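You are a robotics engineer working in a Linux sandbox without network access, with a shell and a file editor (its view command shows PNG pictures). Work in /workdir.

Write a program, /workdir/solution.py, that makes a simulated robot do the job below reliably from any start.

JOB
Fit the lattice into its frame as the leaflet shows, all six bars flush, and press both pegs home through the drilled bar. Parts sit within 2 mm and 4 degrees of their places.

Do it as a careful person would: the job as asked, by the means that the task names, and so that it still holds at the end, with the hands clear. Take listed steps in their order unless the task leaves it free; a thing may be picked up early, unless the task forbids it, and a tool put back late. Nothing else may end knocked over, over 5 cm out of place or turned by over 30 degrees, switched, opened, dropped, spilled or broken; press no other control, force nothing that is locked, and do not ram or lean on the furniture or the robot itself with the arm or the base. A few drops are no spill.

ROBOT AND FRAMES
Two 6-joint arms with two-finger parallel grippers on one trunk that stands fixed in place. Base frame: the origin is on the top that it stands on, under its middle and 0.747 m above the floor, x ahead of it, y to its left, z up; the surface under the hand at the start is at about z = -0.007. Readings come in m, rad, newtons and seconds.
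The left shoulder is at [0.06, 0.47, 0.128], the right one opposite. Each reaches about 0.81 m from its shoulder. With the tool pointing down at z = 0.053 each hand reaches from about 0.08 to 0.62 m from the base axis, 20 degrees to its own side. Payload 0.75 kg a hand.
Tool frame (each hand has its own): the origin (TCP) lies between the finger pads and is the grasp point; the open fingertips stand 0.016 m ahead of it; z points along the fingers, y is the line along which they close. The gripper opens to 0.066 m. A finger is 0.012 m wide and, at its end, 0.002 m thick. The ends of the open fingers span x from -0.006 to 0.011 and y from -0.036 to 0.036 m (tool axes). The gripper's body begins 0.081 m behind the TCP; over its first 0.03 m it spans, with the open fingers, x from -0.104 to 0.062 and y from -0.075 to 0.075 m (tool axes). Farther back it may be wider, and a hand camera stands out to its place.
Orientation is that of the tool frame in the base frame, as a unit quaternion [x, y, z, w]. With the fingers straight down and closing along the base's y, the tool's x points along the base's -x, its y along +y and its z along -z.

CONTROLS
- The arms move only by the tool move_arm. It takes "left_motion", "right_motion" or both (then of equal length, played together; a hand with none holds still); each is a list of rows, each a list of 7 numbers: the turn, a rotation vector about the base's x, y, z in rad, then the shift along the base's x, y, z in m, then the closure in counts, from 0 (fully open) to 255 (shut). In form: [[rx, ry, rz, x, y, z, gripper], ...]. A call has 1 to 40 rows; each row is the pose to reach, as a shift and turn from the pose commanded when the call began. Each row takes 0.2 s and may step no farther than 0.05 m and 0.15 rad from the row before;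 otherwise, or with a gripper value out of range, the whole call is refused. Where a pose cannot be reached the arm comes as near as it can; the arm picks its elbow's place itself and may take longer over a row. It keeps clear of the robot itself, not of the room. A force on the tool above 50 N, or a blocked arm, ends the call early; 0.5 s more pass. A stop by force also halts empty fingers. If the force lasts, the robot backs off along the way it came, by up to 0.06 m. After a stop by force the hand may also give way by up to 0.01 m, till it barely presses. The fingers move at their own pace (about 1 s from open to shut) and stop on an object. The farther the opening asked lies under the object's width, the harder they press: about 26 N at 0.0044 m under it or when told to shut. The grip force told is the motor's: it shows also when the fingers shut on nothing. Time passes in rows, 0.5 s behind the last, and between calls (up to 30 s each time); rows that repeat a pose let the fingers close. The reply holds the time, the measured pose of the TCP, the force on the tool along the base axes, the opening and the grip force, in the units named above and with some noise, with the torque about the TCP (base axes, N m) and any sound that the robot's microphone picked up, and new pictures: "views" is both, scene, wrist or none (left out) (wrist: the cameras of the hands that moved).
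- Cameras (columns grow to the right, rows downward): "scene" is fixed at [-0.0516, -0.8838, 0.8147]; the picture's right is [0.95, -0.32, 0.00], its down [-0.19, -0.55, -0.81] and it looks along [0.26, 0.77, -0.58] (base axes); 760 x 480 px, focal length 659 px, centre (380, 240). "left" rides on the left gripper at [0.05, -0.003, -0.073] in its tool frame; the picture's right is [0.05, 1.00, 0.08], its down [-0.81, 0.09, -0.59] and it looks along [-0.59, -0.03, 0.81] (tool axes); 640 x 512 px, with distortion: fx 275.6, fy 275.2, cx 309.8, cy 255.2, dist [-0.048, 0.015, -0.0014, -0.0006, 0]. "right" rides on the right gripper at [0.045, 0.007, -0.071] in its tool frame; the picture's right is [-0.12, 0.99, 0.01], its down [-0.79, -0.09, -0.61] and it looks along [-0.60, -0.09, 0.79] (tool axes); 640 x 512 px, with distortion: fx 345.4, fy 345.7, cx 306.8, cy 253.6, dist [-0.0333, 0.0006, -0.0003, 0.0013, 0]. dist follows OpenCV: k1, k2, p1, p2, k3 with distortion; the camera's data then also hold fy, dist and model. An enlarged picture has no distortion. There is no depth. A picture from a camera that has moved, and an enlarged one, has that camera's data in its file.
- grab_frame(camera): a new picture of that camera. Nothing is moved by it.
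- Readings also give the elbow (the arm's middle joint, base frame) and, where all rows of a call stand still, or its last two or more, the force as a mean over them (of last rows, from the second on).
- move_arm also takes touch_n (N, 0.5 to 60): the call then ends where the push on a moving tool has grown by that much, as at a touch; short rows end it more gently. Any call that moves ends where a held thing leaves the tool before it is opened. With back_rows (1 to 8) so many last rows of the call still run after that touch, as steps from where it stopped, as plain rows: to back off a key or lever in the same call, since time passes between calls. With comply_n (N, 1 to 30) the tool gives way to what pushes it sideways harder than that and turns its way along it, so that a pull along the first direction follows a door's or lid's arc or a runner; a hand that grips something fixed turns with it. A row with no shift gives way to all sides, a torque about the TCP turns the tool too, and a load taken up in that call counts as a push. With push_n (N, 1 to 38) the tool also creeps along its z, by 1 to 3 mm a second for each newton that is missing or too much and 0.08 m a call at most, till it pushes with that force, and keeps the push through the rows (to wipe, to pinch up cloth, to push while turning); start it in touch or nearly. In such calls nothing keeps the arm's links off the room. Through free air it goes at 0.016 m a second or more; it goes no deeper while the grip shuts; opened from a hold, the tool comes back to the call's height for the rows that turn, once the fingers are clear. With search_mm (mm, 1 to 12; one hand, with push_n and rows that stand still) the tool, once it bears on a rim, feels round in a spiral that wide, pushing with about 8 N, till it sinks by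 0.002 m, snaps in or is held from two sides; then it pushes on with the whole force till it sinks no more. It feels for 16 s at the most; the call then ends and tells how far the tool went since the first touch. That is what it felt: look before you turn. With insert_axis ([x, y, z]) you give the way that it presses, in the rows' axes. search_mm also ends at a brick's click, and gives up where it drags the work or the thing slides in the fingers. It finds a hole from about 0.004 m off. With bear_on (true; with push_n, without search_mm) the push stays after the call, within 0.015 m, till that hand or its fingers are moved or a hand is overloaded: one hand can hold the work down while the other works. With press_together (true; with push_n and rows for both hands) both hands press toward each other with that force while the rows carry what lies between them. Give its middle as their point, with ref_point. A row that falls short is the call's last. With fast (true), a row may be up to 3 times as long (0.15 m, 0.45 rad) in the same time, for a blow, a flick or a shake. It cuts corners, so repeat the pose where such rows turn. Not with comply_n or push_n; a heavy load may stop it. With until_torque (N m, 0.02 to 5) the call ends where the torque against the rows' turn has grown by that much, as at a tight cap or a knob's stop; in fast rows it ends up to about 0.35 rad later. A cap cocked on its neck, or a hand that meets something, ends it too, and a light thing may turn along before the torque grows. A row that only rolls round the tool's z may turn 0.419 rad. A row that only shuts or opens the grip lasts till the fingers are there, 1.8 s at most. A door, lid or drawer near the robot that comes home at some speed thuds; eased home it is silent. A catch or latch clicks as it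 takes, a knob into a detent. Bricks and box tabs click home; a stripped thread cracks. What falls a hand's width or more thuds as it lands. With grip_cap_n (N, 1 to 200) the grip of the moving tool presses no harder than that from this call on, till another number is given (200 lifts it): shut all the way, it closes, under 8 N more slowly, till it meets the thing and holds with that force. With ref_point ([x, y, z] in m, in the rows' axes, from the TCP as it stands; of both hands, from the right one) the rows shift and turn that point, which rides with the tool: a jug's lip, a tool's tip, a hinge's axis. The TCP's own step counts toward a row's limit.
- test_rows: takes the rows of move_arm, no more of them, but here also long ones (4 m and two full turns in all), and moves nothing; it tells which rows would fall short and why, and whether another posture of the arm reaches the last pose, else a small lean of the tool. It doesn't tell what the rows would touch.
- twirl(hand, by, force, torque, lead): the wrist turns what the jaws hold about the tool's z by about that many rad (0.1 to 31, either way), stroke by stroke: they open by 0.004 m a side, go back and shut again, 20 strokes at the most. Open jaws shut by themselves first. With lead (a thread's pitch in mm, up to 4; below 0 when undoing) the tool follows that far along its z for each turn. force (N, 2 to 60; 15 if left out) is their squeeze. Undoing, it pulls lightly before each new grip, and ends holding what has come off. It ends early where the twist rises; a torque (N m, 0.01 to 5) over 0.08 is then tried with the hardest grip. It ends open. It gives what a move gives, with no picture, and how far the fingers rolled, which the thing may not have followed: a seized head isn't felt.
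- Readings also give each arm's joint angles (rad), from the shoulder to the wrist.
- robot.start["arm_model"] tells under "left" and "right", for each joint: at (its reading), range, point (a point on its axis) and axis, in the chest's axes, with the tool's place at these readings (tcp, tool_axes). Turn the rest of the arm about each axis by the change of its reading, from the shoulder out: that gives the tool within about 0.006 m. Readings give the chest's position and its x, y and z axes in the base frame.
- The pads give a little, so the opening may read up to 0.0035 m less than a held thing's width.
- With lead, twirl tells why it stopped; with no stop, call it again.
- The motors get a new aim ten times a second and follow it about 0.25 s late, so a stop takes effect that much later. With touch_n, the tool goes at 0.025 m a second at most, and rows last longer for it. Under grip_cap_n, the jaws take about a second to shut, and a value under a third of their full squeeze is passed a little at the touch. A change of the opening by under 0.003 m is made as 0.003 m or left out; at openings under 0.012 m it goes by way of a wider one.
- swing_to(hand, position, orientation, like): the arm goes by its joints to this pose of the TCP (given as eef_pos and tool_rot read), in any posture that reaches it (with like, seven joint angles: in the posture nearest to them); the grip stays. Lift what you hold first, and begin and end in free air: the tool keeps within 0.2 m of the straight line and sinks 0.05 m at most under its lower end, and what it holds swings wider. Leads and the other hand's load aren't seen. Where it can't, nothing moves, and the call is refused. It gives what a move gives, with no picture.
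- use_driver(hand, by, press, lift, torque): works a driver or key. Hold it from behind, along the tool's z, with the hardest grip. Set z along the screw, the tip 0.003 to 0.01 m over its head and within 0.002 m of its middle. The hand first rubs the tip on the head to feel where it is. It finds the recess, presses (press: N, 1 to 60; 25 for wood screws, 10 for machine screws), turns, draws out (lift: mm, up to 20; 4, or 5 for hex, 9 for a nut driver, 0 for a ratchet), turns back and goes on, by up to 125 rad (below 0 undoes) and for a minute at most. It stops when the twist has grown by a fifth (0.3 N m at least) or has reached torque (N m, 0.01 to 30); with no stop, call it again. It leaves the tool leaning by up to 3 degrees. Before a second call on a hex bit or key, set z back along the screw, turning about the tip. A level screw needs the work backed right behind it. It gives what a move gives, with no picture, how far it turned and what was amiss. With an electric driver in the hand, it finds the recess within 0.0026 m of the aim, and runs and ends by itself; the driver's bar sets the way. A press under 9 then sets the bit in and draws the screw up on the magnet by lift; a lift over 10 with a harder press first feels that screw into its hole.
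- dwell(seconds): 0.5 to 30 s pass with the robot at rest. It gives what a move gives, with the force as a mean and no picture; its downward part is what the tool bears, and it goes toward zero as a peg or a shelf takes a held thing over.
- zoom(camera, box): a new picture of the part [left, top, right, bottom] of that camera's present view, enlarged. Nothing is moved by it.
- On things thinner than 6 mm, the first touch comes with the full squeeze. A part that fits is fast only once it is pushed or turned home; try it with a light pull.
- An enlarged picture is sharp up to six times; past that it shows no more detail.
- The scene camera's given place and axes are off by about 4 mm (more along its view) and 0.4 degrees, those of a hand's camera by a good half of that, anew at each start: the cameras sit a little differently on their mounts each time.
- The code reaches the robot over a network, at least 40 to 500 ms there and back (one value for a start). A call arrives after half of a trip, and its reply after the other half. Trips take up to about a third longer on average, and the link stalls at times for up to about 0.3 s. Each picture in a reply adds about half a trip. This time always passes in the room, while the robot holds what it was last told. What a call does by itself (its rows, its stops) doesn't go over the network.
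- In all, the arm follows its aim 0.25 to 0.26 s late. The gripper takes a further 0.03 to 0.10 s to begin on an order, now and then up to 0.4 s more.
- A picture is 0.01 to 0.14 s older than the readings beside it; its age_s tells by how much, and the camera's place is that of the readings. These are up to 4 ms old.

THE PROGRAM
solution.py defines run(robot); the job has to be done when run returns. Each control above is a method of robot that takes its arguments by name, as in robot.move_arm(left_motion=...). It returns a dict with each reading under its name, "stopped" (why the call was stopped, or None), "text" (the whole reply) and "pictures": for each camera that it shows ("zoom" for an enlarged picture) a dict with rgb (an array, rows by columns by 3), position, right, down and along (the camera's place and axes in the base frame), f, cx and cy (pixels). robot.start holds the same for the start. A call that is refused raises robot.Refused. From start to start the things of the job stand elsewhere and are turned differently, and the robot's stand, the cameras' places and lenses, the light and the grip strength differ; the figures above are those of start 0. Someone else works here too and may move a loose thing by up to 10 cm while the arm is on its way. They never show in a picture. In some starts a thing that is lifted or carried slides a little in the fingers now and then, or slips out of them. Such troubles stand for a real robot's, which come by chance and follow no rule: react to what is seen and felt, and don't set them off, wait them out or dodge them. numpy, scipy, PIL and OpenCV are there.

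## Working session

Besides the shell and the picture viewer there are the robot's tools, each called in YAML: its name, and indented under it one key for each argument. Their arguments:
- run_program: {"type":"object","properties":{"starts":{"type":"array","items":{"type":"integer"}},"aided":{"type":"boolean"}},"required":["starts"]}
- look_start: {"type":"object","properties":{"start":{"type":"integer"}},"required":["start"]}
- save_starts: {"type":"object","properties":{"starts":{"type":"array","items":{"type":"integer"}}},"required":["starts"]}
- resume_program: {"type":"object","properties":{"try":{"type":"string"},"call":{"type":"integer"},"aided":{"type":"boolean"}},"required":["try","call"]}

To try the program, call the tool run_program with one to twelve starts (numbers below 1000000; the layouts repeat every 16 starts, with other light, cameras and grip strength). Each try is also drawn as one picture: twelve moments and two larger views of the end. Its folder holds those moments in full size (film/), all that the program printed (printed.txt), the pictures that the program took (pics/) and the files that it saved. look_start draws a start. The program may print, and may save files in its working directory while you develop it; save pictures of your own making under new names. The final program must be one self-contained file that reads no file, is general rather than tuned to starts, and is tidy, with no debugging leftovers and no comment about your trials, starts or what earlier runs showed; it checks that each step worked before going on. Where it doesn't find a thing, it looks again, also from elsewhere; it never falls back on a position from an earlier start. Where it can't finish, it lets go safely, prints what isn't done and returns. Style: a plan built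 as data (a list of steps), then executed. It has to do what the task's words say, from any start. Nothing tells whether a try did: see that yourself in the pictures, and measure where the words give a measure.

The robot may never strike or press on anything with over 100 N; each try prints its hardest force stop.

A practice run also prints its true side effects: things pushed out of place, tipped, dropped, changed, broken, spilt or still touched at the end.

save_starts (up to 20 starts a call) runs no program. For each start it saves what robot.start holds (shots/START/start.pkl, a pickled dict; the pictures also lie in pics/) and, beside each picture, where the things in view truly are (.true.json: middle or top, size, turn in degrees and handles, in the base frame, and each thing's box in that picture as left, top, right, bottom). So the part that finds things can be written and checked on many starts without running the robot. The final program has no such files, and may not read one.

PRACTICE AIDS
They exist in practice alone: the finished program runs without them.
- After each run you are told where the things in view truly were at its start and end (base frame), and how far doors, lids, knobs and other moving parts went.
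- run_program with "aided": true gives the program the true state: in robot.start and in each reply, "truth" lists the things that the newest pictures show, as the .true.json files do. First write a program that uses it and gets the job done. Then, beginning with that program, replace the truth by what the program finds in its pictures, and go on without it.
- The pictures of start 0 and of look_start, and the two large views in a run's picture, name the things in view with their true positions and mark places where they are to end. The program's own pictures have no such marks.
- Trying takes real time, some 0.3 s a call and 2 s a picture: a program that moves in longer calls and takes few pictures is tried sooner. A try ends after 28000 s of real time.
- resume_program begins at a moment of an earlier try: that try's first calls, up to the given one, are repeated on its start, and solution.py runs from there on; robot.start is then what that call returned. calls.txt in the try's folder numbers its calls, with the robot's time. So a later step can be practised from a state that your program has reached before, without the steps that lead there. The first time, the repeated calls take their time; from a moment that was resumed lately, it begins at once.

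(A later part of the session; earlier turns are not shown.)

```bash
cd /workdir && cat src/e_job.py
```

```text
# ---------------------------------------------------------------- the work

CARRY_HEIGHT = 0.066
JAW_ROOM = 0.007  # between a bar and each open finger
LEANS = np.radians([-16, -8, 0, 8, 16, 23, 30, 36])
ENDS = (np.eye(4), flat(0, 0, 0, np.pi))
QUARTER = pose(turn([-np.pi / 2, 0, 0]))  # from an upturned bar's axes to a toppled one's, and on to an upright one's
SMOOTH = ('brown', 'drilled', UPTURNED + 'pale')  # no notch on their top shows a shift along them
PLAY_ALONG = {kind: 0.0001 if kind in SMOOTH else 0.004 for kind in NAMES}
IN_HAND = {kind: (play, 0.001, 0.002, 0.002, 0.06, 0.006) for kind, play in PLAY_ALONG.items()}
IN_HAND['peg'] = (0.0015, 0.0015, 0.002, 0.04, 0.03, 0.001)
SEATED = 0.0065  # an end of a held bar that stands no higher than this is in its notch
SLIPS = sorted(itertools.product(range(-1, 5), range(-5, 6)), key=lambda slip: abs(slip[0]) + abs(slip[1]))
PAD, PAD_TIP = np.array([[0.002, 0, 0.008], [0.002, 0, 0.016]])  # where a bar and a peg are held, in the tool's frame
Load = namedtuple('Load', 'arm kind source hold')
HAND_OUTLINE = np.array([[x, s * y, z] for s in (-1, 0, 1) for x, y, z in (
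    (0, 0.036, 0.016), (0.035, 0.082, -0.08), (-0.035, 0.082, -0.08), (0, 0.082, -0.08), (0.064, 0.012, -0.07),
    (-0.104, 0.025, -0.1), (-0.104, 0.025, -0.15), (0.035, 0.035, -0.22), (-0.035, 0.035, -0.22))])


class Job:
    """The steps of the job. Each raises Trouble where its check fails."""

    def __init__(self, robot):
        self.arms = [Arm(robot, 'left'), Arm(robot, 'right')]
        self.bench = self.load = None
        self.out, self.looks = list(self.arms), 0

    # ---- getting about

    def ahead(self):
        """The frame's pose, turned so that its x axis points away from the robot."""
        return flat(*self.bench.frame[:3, 3], wrap(yaw_of(self.bench.frame), np.pi / 2))

    def crowding(self, arm, T, leaflet=True):
        """A cost for the hand coming near its arm's foot, the mast, or the leaflet that leans behind the frame."""
        points = apply(T, HAND_OUTLINE)
        x, y, z = points.T
        room = [(points - arm.shoulder) @ unit((T[:3, 3] - arm.shoulder) * [1, 1, 0]) - 0.05 + (z > 0.18),
                np.hypot(x + 0.25 * np.maximum(z - 0.08, 0), y) - np.interp(z, (0.05, 0.12), (0.05, 0.025))]
        if leaflet:
            x, y, z = apply(inv(self.ahead()), points).T
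            room.append(np.maximum.reduce([self.bench.side / 2 + 0.04 + 0.45 * z - x, np.abs(y) - 0.3, z - 0.27]))
        return (max(0, 0.04 - np.min(room)) / 0.015) ** 2

    def travel(self, arm, goal, look=False):
        """Takes the hand to a goal, high over the parts and crossing on the robot's side."""
        here, way = arm.tool, []
        z = max(0.12, min(here[2, 3], goal[2, 3]))
        if here[2, 3] < z - 0.01 and norm(gap(goal, here)[:2]) > 0.05:
            way.append(shifted(here, -here[:3, 2] * (z - here[2, 3])))
        if abs(goal[1, 3] - here[1, 3]) > 0.15 and goal[0, 3] > max(here[0, 3], 0.25) + 0.05:
            way.append(pose(goal[:3, :3], [max(here[0, 3], 0.25), goal[1, 3], max(z, goal[2, 3])]))
        return arm.go(*way, goal, look=look)

    def engage(self, arm):
        """Parks every arm but this one."""
        for other in self.out:
            if other is not arm:
                self.travel(other, pose(hand_turn(-0.5 * other.sign), [0.26, 0.44 * other.sign, 0.24]))
        self.out = [arm] if arm else []

    def viewpoint(self, arm, target, distance, yaw):
        """A comfortable pose from which the camera looks down on the target."""
        def option(lean):
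            x, y, _ = unit((target - arm.shoulder) * [1, 1, 0])
            R = turn(np.array([y, -x, 0]) * lean) @ hand_turn(yaw, -0.35)
            return pose(R, target - R @ apply(arm.lens, distance * unit(np.array([0, -0.15, 1]))))
        return option(min(np.arange(0.1, 0.8, 0.05), key=lambda lean: arm.strain(option(lean)) + 3 * lean))

    def look_at(self, arm, T, yaw, distance=0.29):
        self.engage(arm)
        self.load, arm.jaws = None, FULL_OPENING
        return self.travel(arm, self.viewpoint(arm, T[:3, 3], distance, yaw), look=True)

    # ---- looking

    def scan(self, arm):
        """Pictures of this arm's half of the table, from the outside inward, each time from a new line."""
        self.engage(arm)
        arm.jaws = FULL_OPENING
        dx, dy = ((0, 0), (0.035, -0.04), (-0.025, 0.04))[self.looks % 3]
        stations = [pose(hand_turn(-arm.sign * np.pi / 2, lean), [0.27 + dx, arm.sign * (y + dy * (lean == 0)), 0.3])
                    for y, lean in ((0.62, 0), (0.48, 0), (0.35, 0), (0.22, 0), (0.13, 0.15))]
        return [self.travel(arm, T, look=True) for T in stations]

    def survey(self):
        """Finds the frame, calibrates both arms on it and finds the parts."""
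        overview, sightings, frame = [], [], None
        for arm in self.arms:
            views = self.scan(arm)
            overview += views
            fits = [(view, *spot_frame(view)) for view in views[2:]]
            best = max((found for _, found, _ in fits), key=merit)
            if frame is None and best.support < 0.8:
                raise Trouble('the frame is not seen')
            frame = flat(*best.pose[:2, 3], 0.005, yaw_of(best.pose)) if frame is None else frame
            for yaw, distance in ((2.2, 0.3), (1.5, 0.27), (0.8, 0.34), (0.1, 0.3)):
                view = arm.go(self.viewpoint(arm, frame[:3, 3], distance, -arm.sign * yaw), look=True)
                fits.append((view, *spot_frame(view)))
            say('sightings', np.round([f[1].support for f in fits], 2))
            fits = [(view, found, side) for view, found, side in fits if found.support > 0.8]
            if len(fits) < 4:
                raise Trouble(f'the {arm.name} camera does not see the frame well')
            for view, found, side in fits:
                quarters = np.round((yaw_of(frame) - yaw_of(found.pose)) / (np.pi / 2))
                seen = inv(view.pose) @ found.pose @ flat(0, 0, 0, quarters * np.pi / 2)
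                sightings.append((view, pose(seen[:3, :3], seen[:3, 3] / side), found.cov))
        frame, side = calibrate(self.arms, sightings, frame, 0.24)
        close = [view for view, _, _ in sightings]
        for view in overview + close:
            view.pose = view.arm.camera(view.joints)[0]
        say('side', round(side, 4), [(a.bias, a.mount) for a in self.arms], frame)
        self.bench = Bench(frame, side, close)
        self.bench.take_stock(overview)

    # ---- taking and leaving

    def grasp(self, arm, kind, T, hold, width_play=0.0035):
        """Goes down on a part from close above and grips it. Gives the hold as it turned out.

        The fingers shut even where one is held up on a neighbour, which draws the part away from that.
        """
        arm.go(T @ hold @ flat(0, 0, -0.018), step=0.006)
        for near_enough in (0.003, 0.004, 0.005):
            arm.go(T @ hold, step=0.006)
            say('grasp', gap(arm.tool, T @ hold) * 1e3)
            arrived = norm(gap(arm.tool, T @ hold)[:3]) < near_enough
            if arrived:
                break
        arm.grip(0)
        say('width', round(arm.opening * 1e3, 1))
        if not arrived or abs(arm.opening + 0.001 - 2 * self.bench.shapes[kind].half[1]) > width_play:
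            raise Trouble(f'the hand has no proper grip on the {NAMES[kind]}')
        x, _, z = apply(inv(T), arm.tool[:3, 3])
        return pose(hold[:3, :3], [x, 0, z])

    def in_hand(self, others=(), enough=0.92):
        """The tool's pose on the held part, from the arm's latest picture.

        The part may have slid or pivoted: ever larger slips are tried, till one has enough support.
        """
        arm, kind, _, hold = self.load
        reach, pad = (0.003, PAD_TIP) if kind == 'peg' else (0.006, PAD)
        best, best_rating = None, -1
        for slide, pivot in SLIPS:
            guess = arm.tool @ about(pad, [0, 0.08 * pivot, 0]) @ inv(hold) @ flat(0, 0, 0.004 * slide)
            found = fit(self.bench.shapes[kind], guess, [arm.view], IN_HAND[kind], others, reach, tinted=False)
            rating = found.support * (1 - 2 * (abs(slide) + abs(pivot)) / max(found.count, 1))
            if rating > best_rating:
                best, best_rating = found, rating
            if best.support > enough:
                break
        say('held', best, arm.tool @ inv(hold))
        if arm.opening < 0.003 or best_rating < (0.3 if kind == 'peg' else 0.55):
            raise Trouble(f'the {NAMES[kind]} is not seen in the hand')
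        if best_rating >= 0.55:
            self.load = self.load._replace(hold=inv(best.pose) @ arm.tool)
        return self.load.hold

    def let_go(self, arm):
        arm.go(raised(arm.tool, 0.0005), touching=True)
        arm.grip(min(arm.opening + 0.011, FULL_OPENING))
        arm.go(raised(arm.tool, 0.04), step=0.01)

    def put_down(self, T):
        arm, _, _, hold = self.load
        here = arm.tool @ inv(hold)
        arm.go(flat(*here[:2, 3], T[2, 3] + CARRY_HEIGHT, yaw_of(here)) @ hold, step=0.01, touching=True)
        arm.go(*[S @ hold for S in self.bar_route(T, here)[-2::-1]], step=0.02)
        for z in (0.035, 0.02, 0.013):
            arm.go(arm.steer(raised(T, z) @ hold, T[:3, 3]), step=0.005)
        arm.go(arm.steer(T @ hold, T[:3, 3]), step=0.003, push=2)
        self.let_go(arm)

    # ---- bars

    def bar_hold(self, lean):
        """The tool's pose on a bar: near its middle, but clear of the bar that crosses there."""
        bench = self.bench
        return pose(hand_turn(0, lean), [-0.085 * bench.side - 0.012 * np.sin(lean), 0, bench.height / 2 + 0.001])

    def side_hold(self, lean):
        """The tool's pose on a toppled bar: so far from its middle that the other hand has room."""
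        return pose(hand_turn(0, lean), [-0.17 * self.bench.side, 0, WIDTH * self.bench.side / 2 + 0.005])

    def bar_route(self, A, B):
        """A bar's poses between two places: drawn back from the leaflet, and round the arm's foot."""
        ahead, half = self.ahead(), self.bench.side / 2
        A, B = raised(A, CARRY_HEIGHT), raised(B, CARRY_HEIGHT)
        x, y, _ = A[:3, 3]
        lane = min(x, ahead[0, 3] - 0.01 - max(0, np.tan(yaw_of(ahead)) * (y - ahead[1, 3])))
        by_foot = abs(y) > 0.37
        lane = max(lane, 0.16 + half) if by_foot else lane
        along = A[:3, 0] / A[0, 0] if abs(A[0, 0]) > 0.8 else np.array([1.0, 0, 0])
        back = shifted(A, along * (lane - x))
        return [A, back] + [shifted(back, [0, np.sign(y) * 0.36 - back[1, 3], 0])] * int(by_foot) + [B]

    def plan_bar(self, T, goal):
        """The easiest way to take a bar from T to the goal: (cost, arm, hold, T, goal), ends chosen."""
        options = []
        for arm, lean, a, b in itertools.product(self.arms, LEANS, ENDS, ENDS):
            hold = self.bar_hold(lean)
            first, last = T @ a @ hold, goal @ b @ hold
            cost = 3 * lean ** 2 + abs(lean) + 0.3 * abs(sum(arm.bearings(first)) - sum(arm.bearings(last)))
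            cost += max(arm.strain(S @ hold) for S in self.bar_route(T @ a, goal @ b))
            cost += self.crowding(arm, last) + 2 * self.crowding(arm, first, leaflet=False)
            options.append((cost, arm, hold, T @ a, goal @ b))
        return cheapest(options)

    def approach_bar(self, arm, kind, T, hold):
        """Measures a bar from above, then from just over its grip. Gives its pose."""
        def checked(found):
            say('bar', found, T)
            if merit(found) < 0.75 or norm(gap(found.pose, T)[:3]) > 0.03 or bench.is_fixed(found.pose):
                raise Trouble(f'the {NAMES[kind]} is not where it was')
            return flat(*found.pose[:3, 3], yaw_of(found.pose)) if spread is ON_TABLE else found.pose

        bench, shape, others = self.bench, self.bench.shapes[kind], self.bench.surroundings(T)
        spread = LEANING if bench.is_leaning(T) else PROPPED if bench.is_propped(T) else ON_TABLE
        for _ in range(2):
            whole = self.look_at(arm, T, yaw_of(T @ hold))
            T = checked(fit_along(shape, T, [whole], spread, others, STRAY))
            seen = bench.sort_of(T, [whole]) if kind in BARS else kind
            if seen != kind:
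                bench.mistaken.append(Part(seen, T))
                raise Trouble(f'that is not a {NAMES[kind]}')
            arm.jaws = 2 * (shape.half[1] + JAW_ROOM)
            close = arm.go(T @ hold @ flat(0, 0, -0.038), step=0.02, look=True)
            T = checked(fit(shape, T, [close], (PLAY_ALONG[kind], *spread[1:]), others, tinted=False))
            if not bench.seems_shifted(kind, T, close):
                break
        return T

    def pick_bar(self, arm, kind, T, hold):
        """Grips a bar and lifts it. Gives its pose and the hold.

        Beside a near neighbour the hand keeps to one side, so that its fingertip enters the gap between the two.
        """
        T = self.approach_bar(arm, kind, T, hold)
        self.bench.take(T)
        _, half, top = self.bench.shapes[kind].half
        rooms = np.array([self.bench.room(apply(T, [hold[0, 3], y, top])) for y in (-half, half)])
        T = T @ flat(0, np.clip(JAW_ROOM + 0.001 - rooms / 2, 0, JAW_ROOM - 0.0015) @ [1, -1], 0)
        say('room', rooms * 1e3)
        self.load = Load(arm, kind, T, self.grasp(arm, kind, T, hold))
        arm.go(raised(T, 0.03) @ self.load.hold, step=0.01)
        return T, self.load.hold

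    def push_bar(self, arm, stages):
        """Takes the hand through these poses and pushes the bar down. Gives the bar's pose as then seen."""
        arm.go(*stages, step=0.002, push=9, look=True)
        T = arm.tool @ inv(self.in_hand([(self.bench.panel(), self.bench.frame)]))
        say('ends', self.bench.proud(T) * 1e3)
        return T

    def sweep_bar(self, arm, T, seat):
        """With one end of the bar in, slides the other to and fro on its rail, so that it finds its notch."""
        level = self.bench.frame @ seat
        level = level @ flat(apply(inv(level), T[:3, 3])[0], 0, 0)
        pivot = min(self.bench.ends(T), key=lambda end: end[2])
        say('sweep')
        swings = [about(pivot, [0, 0, angle]) for angle in (0, 0.04, -0.04, 0)]
        return self.push_bar(arm, [swing @ level @ self.load.hold for swing in swings])

    def seat_bar(self, arm, kind, seat):
        """Lowers one end into its notch, slides its shoulder against the rail and lets the other end down."""
        def tipped(end, pitch, slide, z):
            corner = np.array([end * (0.5 - LAP) * bench.side, 0, -height / 2])
            return bench.frame @ seat @ flat(end * slide, 0, z) @ about(corner, [0, end * pitch, 0]) @ hold

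        def cost(end):
            drift = end * (bench.frame[:3, 3] - bench.origin) @ (bench.frame @ seat)[:3, 0]
            return min(arm.strain(tipped(end, pitch, 0, height)), 9) + 60 * drift + 2 * tried.count(end)

        bench, height, tried, first_hold = self.bench, self.bench.height, [], self.load.hold
< truncated lines 279-355 >
... np.radians([-55, -35, 35, 55])
        for x, y, yaw, roll in itertools.product((0.21, 0.25, 0.29), (-0.06, 0, 0.06), yaws, rolls):
            T = flat(x, y, 0.15, yaw) @ pose(turn([roll, 0, 0]))
            if all((T @ hold)[2, 2] < -0.3 for _, hold in grips):
                options.append((sum(self.effort(arm, T @ hold @ flat(0, 0, -back))
                                    for arm, hold in grips for back in (0, 0.09)), T))
        cost, T = cheapest(options)
        say('meet', round(cost, 2), T[:3, 3], np.degrees(Rotation.from_matrix(T[:3, :3]).as_euler('xyz')))
        if cost == np.inf:
            raise Trouble('the hands cannot meet')
        return T

    def hand_over(self, kind, change, hold):
        """Passes the held bar to the other hand. That takes it as this kind, whose axes differ by change."""
        giver, held, source, grip = self.load
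        taker, shape = self.arms[giver is self.arms[0]], self.bench.shapes[kind]
        source = raised(source, shape.half[2] - self.bench.shapes[held].half[2])
        meeting = self.meeting_place([(giver, inv(change) @ grip), (taker, hold)])
        giver.go(meeting @ inv(change) @ grip, step=0.02, look=True)
        T = giver.tool @ inv(self.in_hand()) @ change
        self.out, taker.jaws = [giver, taker], 0.045
        try:
            for distance, spread in ((0.09, (0.004, 0.008, 0.008, 0.02, 0.06, 0.06)), (0.04, (0.001, *PROPPED[1:]))):
                view = taker.go(T @ hold @ flat(0, 0, -distance), look=True)
                found = max((fit(shape, T @ flat(0, y, 0), [view], spread, reach=0.008, tinted=False)
                             for y in (0, -0.006, 0.006)), key=merit)
                say('bar', found, T)
                if merit(found) < 0.6:
                    raise Trouble(f'the {NAMES[kind]} is not seen in the other hand')
                T = found.pose
            self.load = Load(taker, kind, source, self.grasp(taker, kind, T, hold))
        finally:
            idle = giver if self.load.arm is taker else taker
            idle.grip(0.045)
            idle.go(idle.tool @ flat(0, 0, -0.08), step=0.015)
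            self.engage(self.load.arm)

    def fetch_fallen_bar(self, state, kind, T, goal):
        """Like fetch_bar, for a bar on another face. Each pass from hand to hand rights it by a quarter turn."""
        picks, fits, leans = [], [], LEANS[LEANS > 0.2]
        for arm, lean, end in itertools.product(self.arms, leans, ENDS):
            hold = self.bar_hold(lean)
            grip = end @ (hold if state == UPTURNED else self.side_hold(lean))
            picks.append((self.effort(arm, T @ grip) + lean, arm, grip, end))
            fits.append((self.effort(arm, goal @ end @ hold) + lean, arm, hold, goal @ end))
        first, picker, grip, end = cheapest(picks)
        second, fitter, hold, goal = cheapest(option for option in fits if (option[1] is picker) == (state == UPTURNED))
        say('plan', state, picker.name, round(first + second, 2), np.degrees(np.arcsin(hold[0, 2])).round())
        if first + second == np.inf:
            raise Trouble(f'the {NAMES[state + kind]} is out of reach')
        T, grip = self.pick_bar(picker, state + kind, T, grip)
        way = self.bar_route(T, goal)[:-1]
        picker.go(*[S @ grip for S in way + [raised(way[-1], 0.05)]], step=0.02)
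        if state == UPTURNED:
            self.hand_over(TOPPLED + kind, ENDS[1] @ QUARTER, end @ self.side_hold(leans[0]))
        self.hand_over(kind, QUARTER @ end @ ENDS[1], hold)
        fitter.go(*[raised(goal, z) @ self.load.hold for z in (2 * CARRY_HEIGHT, CARRY_HEIGHT)], step=0.02, look=True)
        return goal

    def fit_bar(self, kind, count):
        """Fits a bar of this kind, so that count of them are in. Fallen bars come first, then the leftmost."""
        bench = self.bench
        if bench.count(kind) >= count:
            return
        part = max(bench.stock(kind), key=lambda p: p.pose[1, 3] + 2 * (p.kind != kind or bench.is_propped(p.pose)))
        state, T = part.kind.removesuffix(kind), part.pose
        if bench.is_leaning(T):
            self.lay_flat(*part)
            raise Trouble(f'the {NAMES[kind]} had to be laid flat first')
        side = {TOPPLED: -T[1, 3], UPTURNED: T[1, 3]}.get(state, 1)
        place = max(bench.open_places(kind), key=lambda p: side * bench.goal(p)[1, 3])
        goal = bench.goal(place)
        goal = self.fetch_fallen_bar(state, kind, unrolled(T), goal) if state else self.fetch_bar(kind, T, goal)
        arm = self.load.arm
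        self.seat_bar(arm, kind, inv(bench.frame) @ goal)
        self.let_go(arm)
        if not any(bench.confirm(place, self.look_at(arm, bench.frame, -arm.sign * yaw)) for yaw in (1.4, 0.5, 2.2)):
            raise Trouble(f'the {NAMES[kind]} is not flush')

    # ---- pegs

    def peg_hold(self, lean):
        """The tool's pose on a peg: so near its top that the fingertips still clear the bar when it is home."""
        return pose(hand_turn(0, lean), [0, 0, self.bench.shapes['peg'].half[2] - 0.004]) @ flat(-0.002, 0, -0.015)

    def turn_round(self, arm, T, hold):
        """A peg can be held from any side: (cost, T turned to the easiest side)."""
        bearing = np.arctan2(*(T[:3, 3] - arm.shoulder)[1::-1])
        ways = [(flat(*T[:3, 3], bearing + a), a) for a in np.radians(np.arange(-135, 136, 15))]
        return cheapest((arm.strain(raised(S, 0.03) @ hold) + self.crowding(arm, S @ hold) + 0.1 * a * a, S)
                        for S, a in ways)

    def plan_peg(self, T, goal):
        options = []
        for arm, lean in itertools.product(self.arms, np.radians([2, 10, 18, 26, 33, 40])):
            hold = self.peg_hold(lean)
            (one, first), (two, last) = self.turn_round(arm, T, hold), self.turn_round(arm, goal, hold)
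            options.append((one + two + 3 * (lean - 0.2) ** 2, arm, hold, first, last))
        return cheapest(options)

    def pick_peg(self, arm, T, hold):
        """Measures a peg in its block, twice, and draws it out. Gives its pose and the hold."""
        def checked(block, view):
            say('block', block, bench.block[0][1])
            guess = bench.move_block(block.pose) @ T
            peg = bench.fit_peg(guess, view, block.pose, reach=0.002, tinted=False)
            say('peg', peg, guess)
            if block.support < 0.7 or view is not whole and peg.support < 0.5:
                raise Trouble('the peg is not where it was')
            return flat(*peg.pose[:3, 3], yaw_of(T))

        bench, shape = self.bench, self.bench.shapes['block']
        whole = self.look_at(arm, bench.block[0][1], yaw_of(T), 0.2)
        T = checked(fit_along(shape, bench.block[0][1], [whole], ON_TABLE), whole)
        arm.jaws = 0.022
        close = arm.go(T @ hold @ flat(0, 0, -0.03), step=0.02, look=True)
        T = checked(fit(shape, bench.block[0][1], [close], ON_TABLE, tinted=False), close)
        self.load = Load(arm, 'peg', T, self.grasp(arm, 'peg', T, hold))
        bench.take(T)
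        arm.go(raised(T, 0.03) @ self.load.hold, step=0.005, touching=True)
        return T, self.load.hold

    def enter_hole(self, arm, seat):
        """Brings the held peg's foot over its hole and pushes it in till it is fast."""
        def foot():
            return apply(arm.tool @ inv(hold), [0, 0, -half]) - mouth

        bench, half = self.bench, self.bench.shapes['peg'].half[2]
        offsets = 0.0015 * np.array([(0, 0), (0, 0), (1, 0), (-1, 0), (0, 1), (0, -1), (2, 0), (-2, 0)])
        for misses, offset in enumerate(offsets):
            arm.go(raised(bench.frame @ seat, bench.height + 0.02) @ self.load.hold, step=0.005, look=True)
            hold = self.in_hand(enough=0.92 if misses else 0.6)
            bench.follow_frame(arm.view)
            over = bench.frame @ seat @ flat(*offset, bench.height)
            mouth = apply(over, [0, 0, -half])
            for z in (0.008, 0.005, 0.003, 0.002, 0.0015, 0.001):
                arm.go(arm.steer(raised(over, z) @ hold, mouth), step=0.0015)
                say('over', foot() * 1e3)
                if z <= 0.003 and norm(foot()[:2]) < 0.0007:
                    break
            arm.go(arm.steer(raised(over, -0.008) @ hold, mouth), step=0.001, touching=True)
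            say('in', foot() * 1e3, arm.force)
            if foot()[2] < -0.004:
                arm.go(arm.steer(raised(over, 0.006 - bench.height) @ hold, mouth), step=0.002, push=4)
                say('sunk', foot() * 1e3, arm.force)
                if foot()[2] < -0.01:
                    return arm.press(36, lambda: arm.heard_snap or foot()[2] < -bench.height - 0.004)
            arm.go(raised(arm.tool, 0.02), step=0.003, touching=True)
        raise Trouble('the peg does not go in')

    def set_peg(self, count):
        """Stands a peg in a hole of the drilled bar, so that count of them are in."""
        bench = self.bench
        if bench.count('peg') >= count:
            return
        place = max(bench.open_places('peg'), key=lambda p: norm(bench.goal(p)[:3, 3] - self.arms[0].shoulder))
        cost, arm, hold, T, goal = cheapest(self.plan_peg(part.pose, bench.goal(place)) for part in bench.stock('peg'))
        say('plan', 'peg', arm.name, round(cost, 2), np.degrees(np.arccos(-hold[2, 2])).round(), np.degrees([yaw_of(T), yaw_of(goal)]))
        if cost == np.inf:
            raise Trouble('the peg is out of reach')
        T, hold = self.pick_peg(arm, T, hold)
        for listener in self.arms:
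            listener.heard_snap = False
        seat = inv(bench.frame) @ goal
        bench.follow_frame(arm.go(raised(T, 0.05) @ hold, raised(goal, CARRY_HEIGHT) @ hold, step=0.02, look=True))
        self.in_hand(enough=0.6)
        self.enter_hole(arm, seat)
        self.let_go(arm)
        bench.filled.append(place)

    def press_peg(self, count):
        """Presses the latest peg with the shut fingertips, harder and harder, till it snaps home."""
        def snapped():
            return any(arm.heard_snap for arm in self.arms)

        self.set_peg(count)
        bench, place, options = self.bench, self.bench.filled[-1], []
        top = bench.shapes['peg'].half * [0, 0, 1]
        for arm, lean in itertools.product(self.arms, LEANS):
            hold = pose(hand_turn(0, lean), top) @ flat(-0.002, 0, -SHUT_FINGERTIP)
            cost, T = self.turn_round(arm, bench.goal(place), hold)
            options.append((cost + 3 * abs(lean) + 0.4 * (arm not in self.out), arm, inv(bench.frame) @ T @ hold))
        cost, arm, home = cheapest(options)
        say('plan', 'press', arm.name, round(cost, 2), np.degrees(np.arccos(-home[2, 2])).round())
        self.engage(arm)
        arm.jaws = 0
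        bench.follow_frame(self.travel(arm, raised(bench.frame @ home, 0.06), look=True))
        if bench.gapes(place, arm.view):
            bench.filled.remove(place)
            raise Trouble('the peg is no longer in its hole')
        off = bench.peg_top(place, arm.view) - apply(bench.goal(place), top)
        bench.follow_frame(arm.go(raised(bench.frame @ home, 0.03), step=0.01, look=True))
        T = bench.frame @ home
        for z in (0.012, 0.008, 0.005, 0.004, 0.003):
            arm.go(arm.steer(raised(shifted(T, off), z), T[:3, 3]), step=0.002)
            say('above', gap(arm.tool, shifted(T, off)) * 1e3)
            if z <= 0.005 and norm(gap(arm.tool, shifted(T, off))[:2]) < 0.001:
                break
        with contextlib.suppress(Trouble):
            arm.go(arm.steer(shifted(T, off * [0.7, 0.7, 0]), T[:3, 3]), step=0.002, push=3)
            arm.press(44, lambda: snapped() or gap(arm.tool, T)[2] < -0.005)
            if snapped() and arm.force[2] < 18:
                arm.bear_down(6)
        rise = gap(arm.tool, T)[2]
        say('pressed', np.array([0, 0, rise]) * 1e3, arm.force, snapped())
        arm.go(raised(arm.tool, 0.04), step=0.008, touching=True)
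        if not snapped() or rise > 0.008:
            raise Trouble('the peg is not home')

    # ---- ending

    def inspect(self):
        """Looks the finished panel over."""
        arm = self.arms[self.looks % 2]
        self.bench.follow_frame(self.look_at(arm, self.bench.frame, -arm.sign * 1.4))
        for place in self.bench.filled:
            if place.kind != 'peg' and not self.bench.is_flush(place, arm.view):
                raise Trouble(f'a {NAMES[place.kind]} does not look flush')

    def free_hands(self):
        """Puts back what a hand holds, and lifts the hands clear."""
        if self.load and self.load.arm.holds():
            with contextlib.suppress(Trouble):
                self.put_down(self.load.source)
        for arm in self.out:
            if arm.tool[2, 3] < 0.09:
                self.let_go(arm)

    def start_over(self):
        """Frees the hands and looks at the whole table again, twice if a bar is missing."""
        self.free_hands()
        for _ in range(2):
            self.looks += 1
            if self.bench:
                self.bench.take_stock([view for arm in self.arms for view in self.scan(arm)])
            if not (self.bench and self.bench.missing(BARS)):
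                break

    def withdraw(self):
        self.free_hands()
        self.engage(None)


# ---------------------------------------------------------------- the plan

Step = namedtuple('Step', 'title action arguments', defaults=[()])
PLAN = [
    Step('find the frame and the parts', Job.survey),
    Step('fit the first pale bar', Job.fit_bar, ('pale', 1)),
    Step('fit the second pale bar', Job.fit_bar, ('pale', 2)),
    Step('fit the third pale bar', Job.fit_bar, ('pale', 3)),
    Step('fit the first brown bar', Job.fit_bar, ('brown', 1)),
    Step('fit the second brown bar', Job.fit_bar, ('brown', 2)),
    Step('fit the drilled bar', Job.fit_bar, ('drilled', 1)),
    Step('set the first peg', Job.set_peg, (1,)),
    Step('press the first peg home', Job.press_peg, (1,)),
    Step('set the second peg', Job.set_peg, (2,)),
    Step('press the second peg home', Job.press_peg, (2,)),
    Step('check that all bars are flush', Job.inspect),
]
LAST_STEP = Step('take the hands away', Job.withdraw)
ATTEMPTS = 7


def carry_out(robot, job, step):
    """Tries a step till its checks pass. Tells whether they did."""
    for attempt in range(ATTEMPTS):
        try:
            if attempt and step is not LAST_STEP:
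                job.start_over()
            step.action(job, *step.arguments)
            return True
        except (Trouble, robot.Refused) as trouble:
            say('TROUBLE', trouble)
            print(f'Trying to {step.title}: {trouble}')
    return False


def run(robot):
    job = Job(robot)
    left_over = list(itertools.dropwhile(lambda step: carry_out(robot, job, step), PLAN))
    if not carry_out(robot, job, LAST_STEP):
        left_over.append(LAST_STEP)
    say('NOT' if left_over else 'DONE')
    print('Not done: ' + '; '.join(step.title for step in left_over) if left_over else 'All steps are done.')
```

```bash
cd /workdir && sed -n 275,360p src/e_job.py
```

```text
            drift = end * (bench.frame[:3, 3] - bench.origin) @ (bench.frame @ seat)[:3, 0]
            return min(arm.strain(tipped(end, pitch, 0, height)), 9) + 60 * drift + 2 * tried.count(end)

        bench, height, tried, first_hold = self.bench, self.bench.height, [], self.load.hold
        pitch, slide = (0.12, 0.003) if kind == 'pale' else (0.2, 0.0045)
        for _ in range(6):
            hold = self.in_hand()
            bench.follow_frame(arm.view, [(bench.shapes[kind], arm.tool @ inv(hold))])
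            end, low = min((-1, 1), key=cost), height / 2 - 0.007
            arm.go(tipped(end, pitch, -slide, height + 0.014), step=0.008)
            for z in (0.007, 0.004, 0.003, 0.002):
                over = tipped(end, pitch, -slide, height + z)
                trim = arm.steer(over, (over @ inv(hold))[:3, 3]) @ inv(over)
                arm.go(trim @ over, step=0.003)
                aside = apply(inv(bench.frame @ seat), bench.ends(arm.tool @ inv(hold)))[:, 1]
                say('over', end, aside * 1e3, gap(arm.tool, over) * 1e3)
                if z < 0.005 and np.abs(aside).max() < 0.0005:
                    break
            stages = [(pitch, -slide, low), (0.62 * pitch, 0.7 * slide, low - 0.0005),
                      (0, slide, low - 0.0015), (0, slide, 0)]
            T = self.push_bar(arm, [trim @ tipped(end, *stage) for stage in stages])
            if bench.proud(T).min() < SEATED < bench.proud(T).max():
                T = self.sweep_bar(arm, T, seat)
            if bench.proud(T).max() < SEATED:
                return
            tried.append(end)
            slide += 0.001
            if first_hold[2, 3] - self.load.hold[2, 3] > 0.005:
                say('regrasp')
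                self.let_go(arm)
                self.load = self.load._replace(hold=self.grasp(arm, kind, T, first_hold))
            arm.go(raised(arm.tool, height), step=0.006, touching=True)
            arm.go(raised(bench.frame @ seat, CARRY_HEIGHT) @ self.load.hold, step=0.012, look=True)
        raise Trouble(f'the {NAMES[kind]} does not go in')

    def pass_on(self, kind, T, goal, direct):
        """Lays a bar down nearer to the frame, where another has lain, if that makes its way easier."""
        options = []
        for spot in self.bench.free_spots():
            first = self.plan_bar(T, spot)
            options.append((first[0] + self.plan_bar(spot, goal)[0], *first[1:]))
        cost, arm, hold, start, spot = cheapest(options or [[np.inf] * 5])
        say('relay', round(direct, 1), round(cost, 1))
        if cost + 2 >= direct:
            return T
        self.pick_bar(arm, kind, start, hold)
        self.put_down(spot)
        self.bench.loose.append(Part(kind, spot))
        return spot

    def lay_flat(self, kind, T):
        """Takes a bar that leans on something to a free spot, where it tips onto one of its faces."""
        self.bench.take(T)
        options = [self.plan_bar(unrolled(T), spot) for spot in self.bench.free_spots()]
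        cost, arm, hold, level, spot = cheapest(options or [[np.inf] * 5])
        say('plan', 'leaning', round(cost, 2))
        if cost == np.inf:
            raise Trouble(f'there is no room to lay the {NAMES[kind]} down')
        level = unrolled(self.approach_bar(arm, kind, T, inv(T) @ level @ hold) @ inv(T) @ level)
        self.load = Load(arm, kind, spot, self.grasp(arm, kind, level, raised(hold, -0.003), width_play=0.012))
        self.put_down(spot)

    def fetch_bar(self, kind, T, goal):
        """Picks an upright bar and carries it over its goal. Gives the goal, turned as the bar is."""
        cost, arm, hold, T, goal = self.plan_bar(T, goal)
        if cost > 5:
            cost, arm, hold, T, goal = self.plan_bar(self.pass_on(kind, T, goal, cost), goal)
        say('plan', kind, arm.name, round(cost, 2), np.degrees(np.arcsin(hold[0, 2])).round(), np.degrees([yaw_of(T), yaw_of(goal)]))
        if cost == np.inf:
            raise Trouble(f'the {NAMES[kind]} is out of reach')
        T, hold = self.pick_bar(arm, kind, T, hold)
        arm.go(*[S @ hold for S in self.bar_route(T, goal)], step=0.02, look=True)
        return goal

    def effort(self, arm, T):
        return arm.strain(T) + self.crowding(arm, T)

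    def meeting_place(self, grips):
        """Where two hands best hold a bar together. grips are their (arm, hold) pairs."""
        way = grips[0][0].sign * np.sign(grips[0][1][0, 3])
        options, yaws, rolls = [], way * np.radians([55, 90, 125]), np.radians([-55, -35, 35, 55])
        for x, y, yaw, roll in itertools.product((0.21, 0.25, 0.29), (-0.06, 0, 0.06), yaws, rolls):
            T = flat(x, y, 0.15, yaw) @ pose(turn([roll, 0, 0]))
            if all((T @ hold)[2, 2] < -0.3 for _, hold in grips):
                options.append((sum(self.effort(arm, T @ hold @ flat(0, 0, -back))
                                    for arm, hold in grips for back in (0, 0.09)), T))
```

```bash
cd /workdir && cat src/d_bench.py
```

```text
# ---------------------------------------------------------------- what is where

# How far a pose may be off: along, across and up in m, then roll, pitch and yaw in rad.
ON_TABLE = (0.005, 0.004, 0.003, 0.005, 0.005, 0.03)
PROPPED = (0.005, 0.004, 0.006, 0.01, 0.06, 0.03)
LEANING = (0.005, 0.004, 0.006, 0.2, 0.06, 0.03)
IN_BLOCK = (0.0005, 0.0005, 0.0005, 0.01, 0.01, 0.01)
ANYHOW = (0.02, 0.02, 0.02, 0.06, 0.06, 0.06)
STRAY = 0.1  # how far someone else may move a loose part
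LINES = {'pale': (-1, 0, 1), 'brown': (-1, 1), 'drilled': (0,), 'peg': (-1, 1)}
Part = namedtuple('Part', 'kind pose')
Place = namedtuple('Place', 'kind line')


class Assembly:
    """Shapes that move as one: (shape, pose within the whole) pairs."""

    def __init__(self, members):
        self.members = members

    def edges(self, T, view):
        return [np.concatenate(x) for x in zip(*[shape.edges(T @ at, view) for shape, at in self.members])]

    def hides(self, T, view, points):
        return np.any([shape.hides(T @ at, view, points) for shape, at in self.members], axis=0)


def spot_frame(view):
    """The frame in a picture from an uncalibrated camera: its fit, and the side that it seems to have."""
    chart = Chart([view], 0.017, (-0.02, -0.38), (0.58, 0.42))
    shapes = [make_shape('frame', side) for side in np.arange(0.19, 0.285, 0.01)]
    found = best_first((*chart.matches(shape, 1, span=90)[0], shape) for shape in shapes)
    return max(((fit(shape, T, [view], ANYHOW, reach=0.008), 2 * shape.half[0]) for _, T, shape in found[:3]),
               key=lambda pair: pair[0].support)


class Bench:
    """The frame (its x axis through the two holes), the places filled so far, and the loose parts."""

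    def __init__(self, frame, side, views):
        self.side, self.height = side, HEIGHT * side
        self.shapes = {kind: make_shape(kind, side) for kind in NAMES}
        self.filled, self.loose, self.block, self.vacated, self.mistaken = [], [], [], [], []
        floors = [[x * side, 0, (HEIGHT / 2 - UPPER_CUT) * side] for x in (-HOLE_AT, HOLE_AT)]
        ways = [frame, frame @ flat(0, 0, 0, np.pi / 2)]
        holes = [sum(darkness(views, p, PEG_RADIUS * side, (self.shapes['frame'], T)) for p in apply(T, floors))
                 for T in ways]
        say('holes', np.round(holes, 2))
        if abs(holes[0] - holes[1]) < 0.2:
            raise Trouble("the frame's holes are not seen")
        self.frame, self.origin, self.kit_ys = ways[np.argmax(holes)], frame[:3, 3], [frame[1, 3]]
        table = list(itertools.product(*[np.linspace(-0.25, 0.25, 5) * side] * 2, [-self.height / 2]))
        self.cast = {arm: np.mean([brownness(apply(frame, points), [view for view in views if view.arm is arm])
                                   for points in (table, self.shapes['frame'].top_points)])
                     for arm in {view.arm for view in views}}

    def seat(self, place):
        """Where the part of a place belongs, within the frame."""
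        if place.kind == 'peg':
            return flat(place.line * HOLE_AT * self.side, 0, (PEG_LENGTH - HEIGHT) / 2 * self.side)
        return flat(0, 0, 0, np.pi / 2 * (place.kind == 'pale')) @ flat(0, place.line * SPACING * self.side, 0)

    def goal(self, place):
        return self.frame @ self.seat(place)

    def open_places(self, kind):
        return [Place(kind, line) for line in LINES[kind] if (kind, line) not in self.filled]

    def count(self, kind):
        return sum(place.kind == kind for place in self.filled)

    def stock(self, kind):
        """The loose parts of a kind, whichever way up."""
        parts = [part for part in self.loose if kind in part.kind]
        if not parts:
            raise Trouble(f'no loose {NAMES[kind]} is seen')
        return parts

    def take(self, T):
        """Strikes the part at T off the loose ones."""
        part = min(self.loose, key=lambda part: norm(gap(part.pose, T)[:3]))
        self.loose = [other for other in self.loose if other is not part]
        self.mistaken = [other for other in self.mistaken if norm(gap(other.pose, T)[:3]) > 0.02]
        self.vacated += [T] * (part.kind in BARS and not self.is_propped(T))

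    def room(self, points):
        """How far these points keep from the frame, the block and the loose parts."""
        things = [(self.shapes['frame'], self.frame)] + self.block + [(self.shapes[p.kind], p.pose) for p in self.loose]
        return min((np.abs(apply(inv(T), points)) - shape.half).max(-1).min() for shape, T in things)

    def free_spots(self):
        """Where bars have lain and there is still room for one, with the fingers."""
        return [T for T in self.vacated if self.room(np.linspace(*self.ends(T), 20)) > 0.018]

    def ends(self, T):
        return apply(T, np.outer((-0.5, 0.5), [self.side, 0, 0]))

    def proud(self, T):
        """How far the two ends of a bar at T stand above the frame."""
        return apply(inv(self.frame), self.ends(T))[:, 2]

    def is_propped(self, T):
        return self.proud(T).max() > 0.007

    def is_leaning(self, T):
        return abs(roll_of(T)) > 0.25

    def is_flush(self, place, view):
        found = fit(self.shapes[place.kind], self.goal(place), [view], (0.002, 0.0003, 0.005, 0.002, 0.05, 0.002),
                    [(self.panel(), self.frame)])
        say('CHECK', found, self.goal(place))
        return found.support > 0.55 and self.proud(found.pose).max() < 0.002

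    def confirm(self, place, view):
        """Notes a place as filled, if the view shows its bar flush. Tells whether it does."""
        self.filled.append(place)
        with contextlib.suppress(Trouble):
            self.follow_frame(view)
            if self.is_flush(place, view):
                return True
        self.filled.pop()
        return False

    def peg_top(self, place, view):
        """The top of the peg that stands in a hole. It may stand high, and lean."""
        shape, home = self.shapes['peg'], self.goal(place)
        top, toward = shape.half * [0, 0, 1], unit((view.pose[:3, 3] - home[:3, 3]) * [1, 1, 0])
        guesses = [raised(about(apply(home, -top), lean * toward) @ home, rise)
                   for rise in np.linspace(0, 0.016, 5) for lean in (0, -0.07, 0.07, -0.14, 0.14)]
        found = max((fit(shape, T, [view], (0.0005, 0.0005, 0.002, 0.03, 0.03, 0.001), [(self.panel(), self.frame)],
                         reach=0.002, tinted=False) for T in guesses), key=lambda f: f.support * f.count ** 0.3)
        say('peg', found, home)
        return apply(found.pose if found.support > 0.65 else raised(home, 0.01), top)

    def gapes(self, place, view):
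        """Whether a peg's hole shows black and empty."""
        mouth = apply(self.frame, [place.line * HOLE_AT * self.side, 0, self.height / 2])
        say('dark', round(darkness([view], mouth, HOLE_RADIUS * self.side), 2))
        return darkness([view], mouth, HOLE_RADIUS * self.side) > 0.77

    def panel(self):
        bars = [(self.shapes[p.kind], self.seat(p)) for p in self.filled if p.kind != 'peg']
        return Assembly([(self.shapes['frame'], np.eye(4))] + bars)

    def surroundings(self, T):
        """What may cover a part that lies at T."""
        near = [p for p in self.loose if p.kind != 'peg' and 0.015 < norm(gap(p.pose, T)[:3]) < self.side]
        return [(self.panel(), self.frame)] + self.block + [(self.shapes[p.kind], p.pose) for p in near]

    def seems_shifted(self, kind, T, view):
        """Whether a bar fits the view better somewhere else along its length."""
        merits = [merit(fit(self.shapes[kind], S, [view], ON_TABLE, reach=0.002, tinted=False))
                  for S in lengthwise(T, STRAY)]
        say('shifted', round(max(merits[5:]) - max(merits[:3]), 2))
        return max(merits[5:]) > max(merits[:3]) + 0.015

    def follow_frame(self, view, held=()):
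        """Measures the frame anew, as it slides a little whenever something is pressed into it."""
        panel = self.panel()
        found = fit(panel, self.frame, [view], (0.004, 0.004, 0.003, 0.004, 0.004, 0.02),
                    [(panel, self.frame), *held], reach=0.008)
        say('frame', found, self.frame)
        if merit(found) < 0.56:
            raise Trouble('the frame is not where it was')
        self.frame = found.pose

    def find_frame(self, chart, views):
        """Looks for the frame all over the table, in case it has been moved."""
        (_, T), = chart.matches(self.shapes['frame'], 1, span=90)
        T = flat(*T[:3, 3], yaw_of(self.frame) + wrap(yaw_of(T) - yaw_of(self.frame), np.pi / 2))
        found = max((fit(self.panel(), guess, self.best_views(self.shapes['frame'], guess, views), ON_TABLE,
                         [(self.panel(), guess)], reach=0.008) for guess in (self.frame, T)), key=merit)
        say('refound', found, self.frame)
        if merit(found) < 0.6:
            raise Trouble('the frame is not seen')
        self.frame = flat(*found.pose[:3, 3], yaw_of(found.pose))

    def best_views(self, shape, T, views):
        def remoteness(view):
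            return norm(view.pose[:3, 3] - T[:3, 3]) - view.shows(view.project(apply(T, shape.rim[0]))).mean()
        return sorted(views, key=remoteness)[:2]

    def runs_along(self, T, lines):
        """Whether a bar at T is the same as one at any of these poses."""
        return any((np.abs(apply(inv(S), self.ends(T)))[:, :2] < (self.side, 0.012)).all() for S in lines)

    def is_over_frame(self, T):
        return np.abs(apply(inv(self.frame), T[:3, 3])).max() < self.side / 2

    def is_fixed(self, T):
        """Whether what seems to be a loose bar at T is a rail, or a bar that is in."""
        empty = [self.goal(place) for kind in BARS for place in self.open_places(kind)]
        return self.is_over_frame(T) and self.proud(T).max() < 0.65 * self.height and not self.runs_along(T, empty)

    def search(self, shape, chart, views, count):
        """The likeliest places of a thing of this shape that stands on the table, as (rating, pose) pairs."""
        rough = []
        for score, T in chart.matches(shape, 20):
            if score > 0.45 and not self.is_over_frame(T):
                fits = [(fit(shape, T, [view], ON_TABLE), view) for view in self.best_views(shape, T, views)]
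                found, view = max(fits, key=lambda pair: merit(pair[0]))
                rough.append((score + found.support / 2, score, found.pose, view))
        fine = [(score, fit_along(shape, T, [view], ON_TABLE)) for _, score, T, view in best_first(rough)[:count]]
        return [(score + found.support / 2, found.pose) for score, found in fine]

    def postures(self, state, lift):
        """How a fallen bar may lie beneath the face that it shows: (pose from that of a flat one, spread) pairs."""
        options = [(np.eye(4), PROPPED if lift else ON_TABLE)]
        options += [(pose(turn([0, pitch, 0])), PROPPED) for pitch in (-0.15, 0.15) if lift]
        return options + [(pose(turn([0.7 * way, 0, 0]), [0, 0.005 * way, 0.006]), LEANING)
                          for way in (-1, 1) if state == TOPPLED]

    def search_fallen(self, kind, views):
        """Like search, for a bar that may lie on any face or on other parts: (rating, pose, state) triples."""
        def is_new(T):
            return not self.is_fixed(T) and not self.runs_along(T, [part.pose for part in self.loose])

        rough = []
        for state, lift in itertools.product(STATES, (0, 0.5, 1)):
            shape = self.shapes[state + kind]
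            chart = self.chart(views, 2 * shape.half[2] + lift * self.height, self.kit_ys)
            for score, T in chart.matches(shape, 20, 360 if state == TOPPLED else 180):
                if score > 0.3 and min(self.kit_ys) - STRAY < T[1, 3] < max(self.kit_ys) + STRAY and is_new(T):
                    pair = self.best_views(shape, T, views)
                    found, spread = max(((fit(shape, T @ posture, pair, spread, reach=0.006), spread)
                                         for posture, spread in self.postures(state, lift)), key=lambda f: merit(f[0]))
                    if is_new(found.pose):
                        rough.append((merit(found) + score / 2, score, found.pose, pair, spread, state))
        fine = [(score, fit_along(self.shapes[state + kind], T, pair, spread, span=0.05), state)
                for _, score, T, pair, spread, state in best_first(rough)[:10]]
        return [(merit(found) + score / 2, found.pose, state) for score, found, state in fine if is_new(found.pose)]

    def way_up(self, kind, T, views):
        """The state of a bar that stands on edge: upright or upturned."""
        pair = self.best_views(self.shapes[kind], T, views)
        merits = [merit(fit_along(self.shapes[state + kind], T, pair, ON_TABLE)) for state in ('', UPTURNED)]
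        say('way', kind, np.array(merits))
        return UPTURNED if merits[1] > merits[0] else ''

    def sort_of(self, T, views):
        """Tells the bars apart: by their colour against that of the frame and the table, and by their holes."""
        shape = self.shapes['brown']
        view = self.best_views(shape, T, views)[0]
        if brownness(apply(T, shape.top_points), [view]) < self.cast[view.arm] + 0.045:
            return 'pale'
        holes = sum(max(darkness(views, apply(T, [x * self.side + shift, 0, self.height / 2]), HOLE_RADIUS * self.side)
                        for shift in np.linspace(-0.006, 0.006, 7)) for x in (-HOLE_AT, HOLE_AT))
        say('holes', round(holes, 2))
        return 'drilled' if holes > 0.45 else 'brown'

    def chart(self, views, height, ys=(-0.5, 0.56)):
        """The table round these values of y, charted at this height above it."""
        z = self.frame[2, 3] - self.height / 2 + height
        return Chart(views, z, (-0.1, min(ys) - 0.22), (0.7, max(ys) + 0.22))

    def take_stock(self, views):
        """Finds the frame and the loose parts in pictures of the whole table, the plainest to see first."""
        chart, standing = self.chart(views, self.height), {}
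        self.find_frame(chart, views)
        self.loose, self.block = [], []
        for kinds in filter(self.missing, (BARS[:1], BARS[1:])):
            found = self.search(self.shapes[kinds[0]], chart, views, len(self.missing(kinds)) + 3)
            standing[kinds] = [(rating, T, '') for rating, T in found]
            self.note_bars(kinds, standing[kinds], views, 1.1)
        self.kit_ys += [part.pose[1, 3] for part in self.loose]
        for kinds in filter(self.missing, standing):
            self.note_bars(kinds, self.search_fallen(kinds[0], views), views, 1.0)
            self.note_bars(kinds, standing[kinds], views, 1.05)
        self.find_pegs(chart, views)

    def missing(self, kinds):
        """One entry for each bar of these kinds that is neither fitted nor found."""
        return [kind for kind in kinds
                for _ in range(len(self.open_places(kind)) - sum(kind in part.kind for part in self.loose))]

    def note_bars(self, kinds, candidates, views, least):
        """Notes the best rated of the candidates as the missing bars of these kinds."""
        for rating, T, state in best_first(candidates):
            missing = self.missing(kinds)
            if not missing or rating < least - 0.15 or self.runs_along(T, [part.pose for part in self.loose]):
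                continue
            say('candidate', state + kinds[0], round(rating, 2), T[:3, 3], round(yaw_of(T), 2), self.proud(T) * 1e3, round(roll_of(T), 2))
            known = [part.kind for part in self.mistaken if norm(gap(part.pose, T)[:3]) < 0.02]
            kind = known[-1] if known else self.sort_of(T, views)
            if kind in kinds and rating > least:
                kind = kind if kind in missing else missing[0]
                state = state if state == TOPPLED else self.way_up(kind, T, views)
                seated = [place for place in self.open_places(kind)
                          if norm(gap(self.goal(place), T)[:3]) < 0.003 and self.proud(T).max() < 0.002]
                self.filled += seated
                self.loose += [] if seated else [Part(state + kind, T)]

    def find_pegs(self, chart, views):
        """Notes the block and its pegs. Only a slanting view tells a peg from an empty hole."""
        block, options = self.shapes['block'], []
        z = PEG_FOOT + PEG_LENGTH / 2 - BLOCK[2] / 2
        slots = [flat(x * self.side, 0, z * self.side) for x in (-PEG_AT, PEG_AT)]
        for rating, T in self.search(block, chart, views, 3):
            support = np.zeros(2)
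            for view in views:
                if 0.5 < unit(view.pose[:3, 3] - T[:3, 3])[2] < 0.92:
                    seen = fit(block, T, [view], ON_TABLE).pose
                    support = np.maximum(support, [self.fit_peg(seen @ slot, view, seen).support for slot in slots])
            options.append((rating + support.max() / 2, T, support))
            say('candidate', 'block', round(rating, 2), T[:3, 3], support)
        if options:
            _, T, support = best_first(options)[0]
            self.block = [(block, T)]
            self.loose += [Part('peg', T @ slot) for slot, seen in zip(slots, support) if seen > 0.65]

    def fit_peg(self, T, view, block, reach=0.001, tinted=True):
        return fit(self.shapes['peg'], T, [view], IN_BLOCK, [(self.shapes['block'], block)], reach, tinted)

    def move_block(self, T):
        """Notes a new pose of the block, with its pegs. Gives the motion."""
        (shape, old), = self.block
        motion = T @ inv(old)
        self.block = [(shape, T)]
        self.loose = [Part('peg', motion @ part.pose) if part.kind == 'peg' else part for part in self.loose]
        return motion
```

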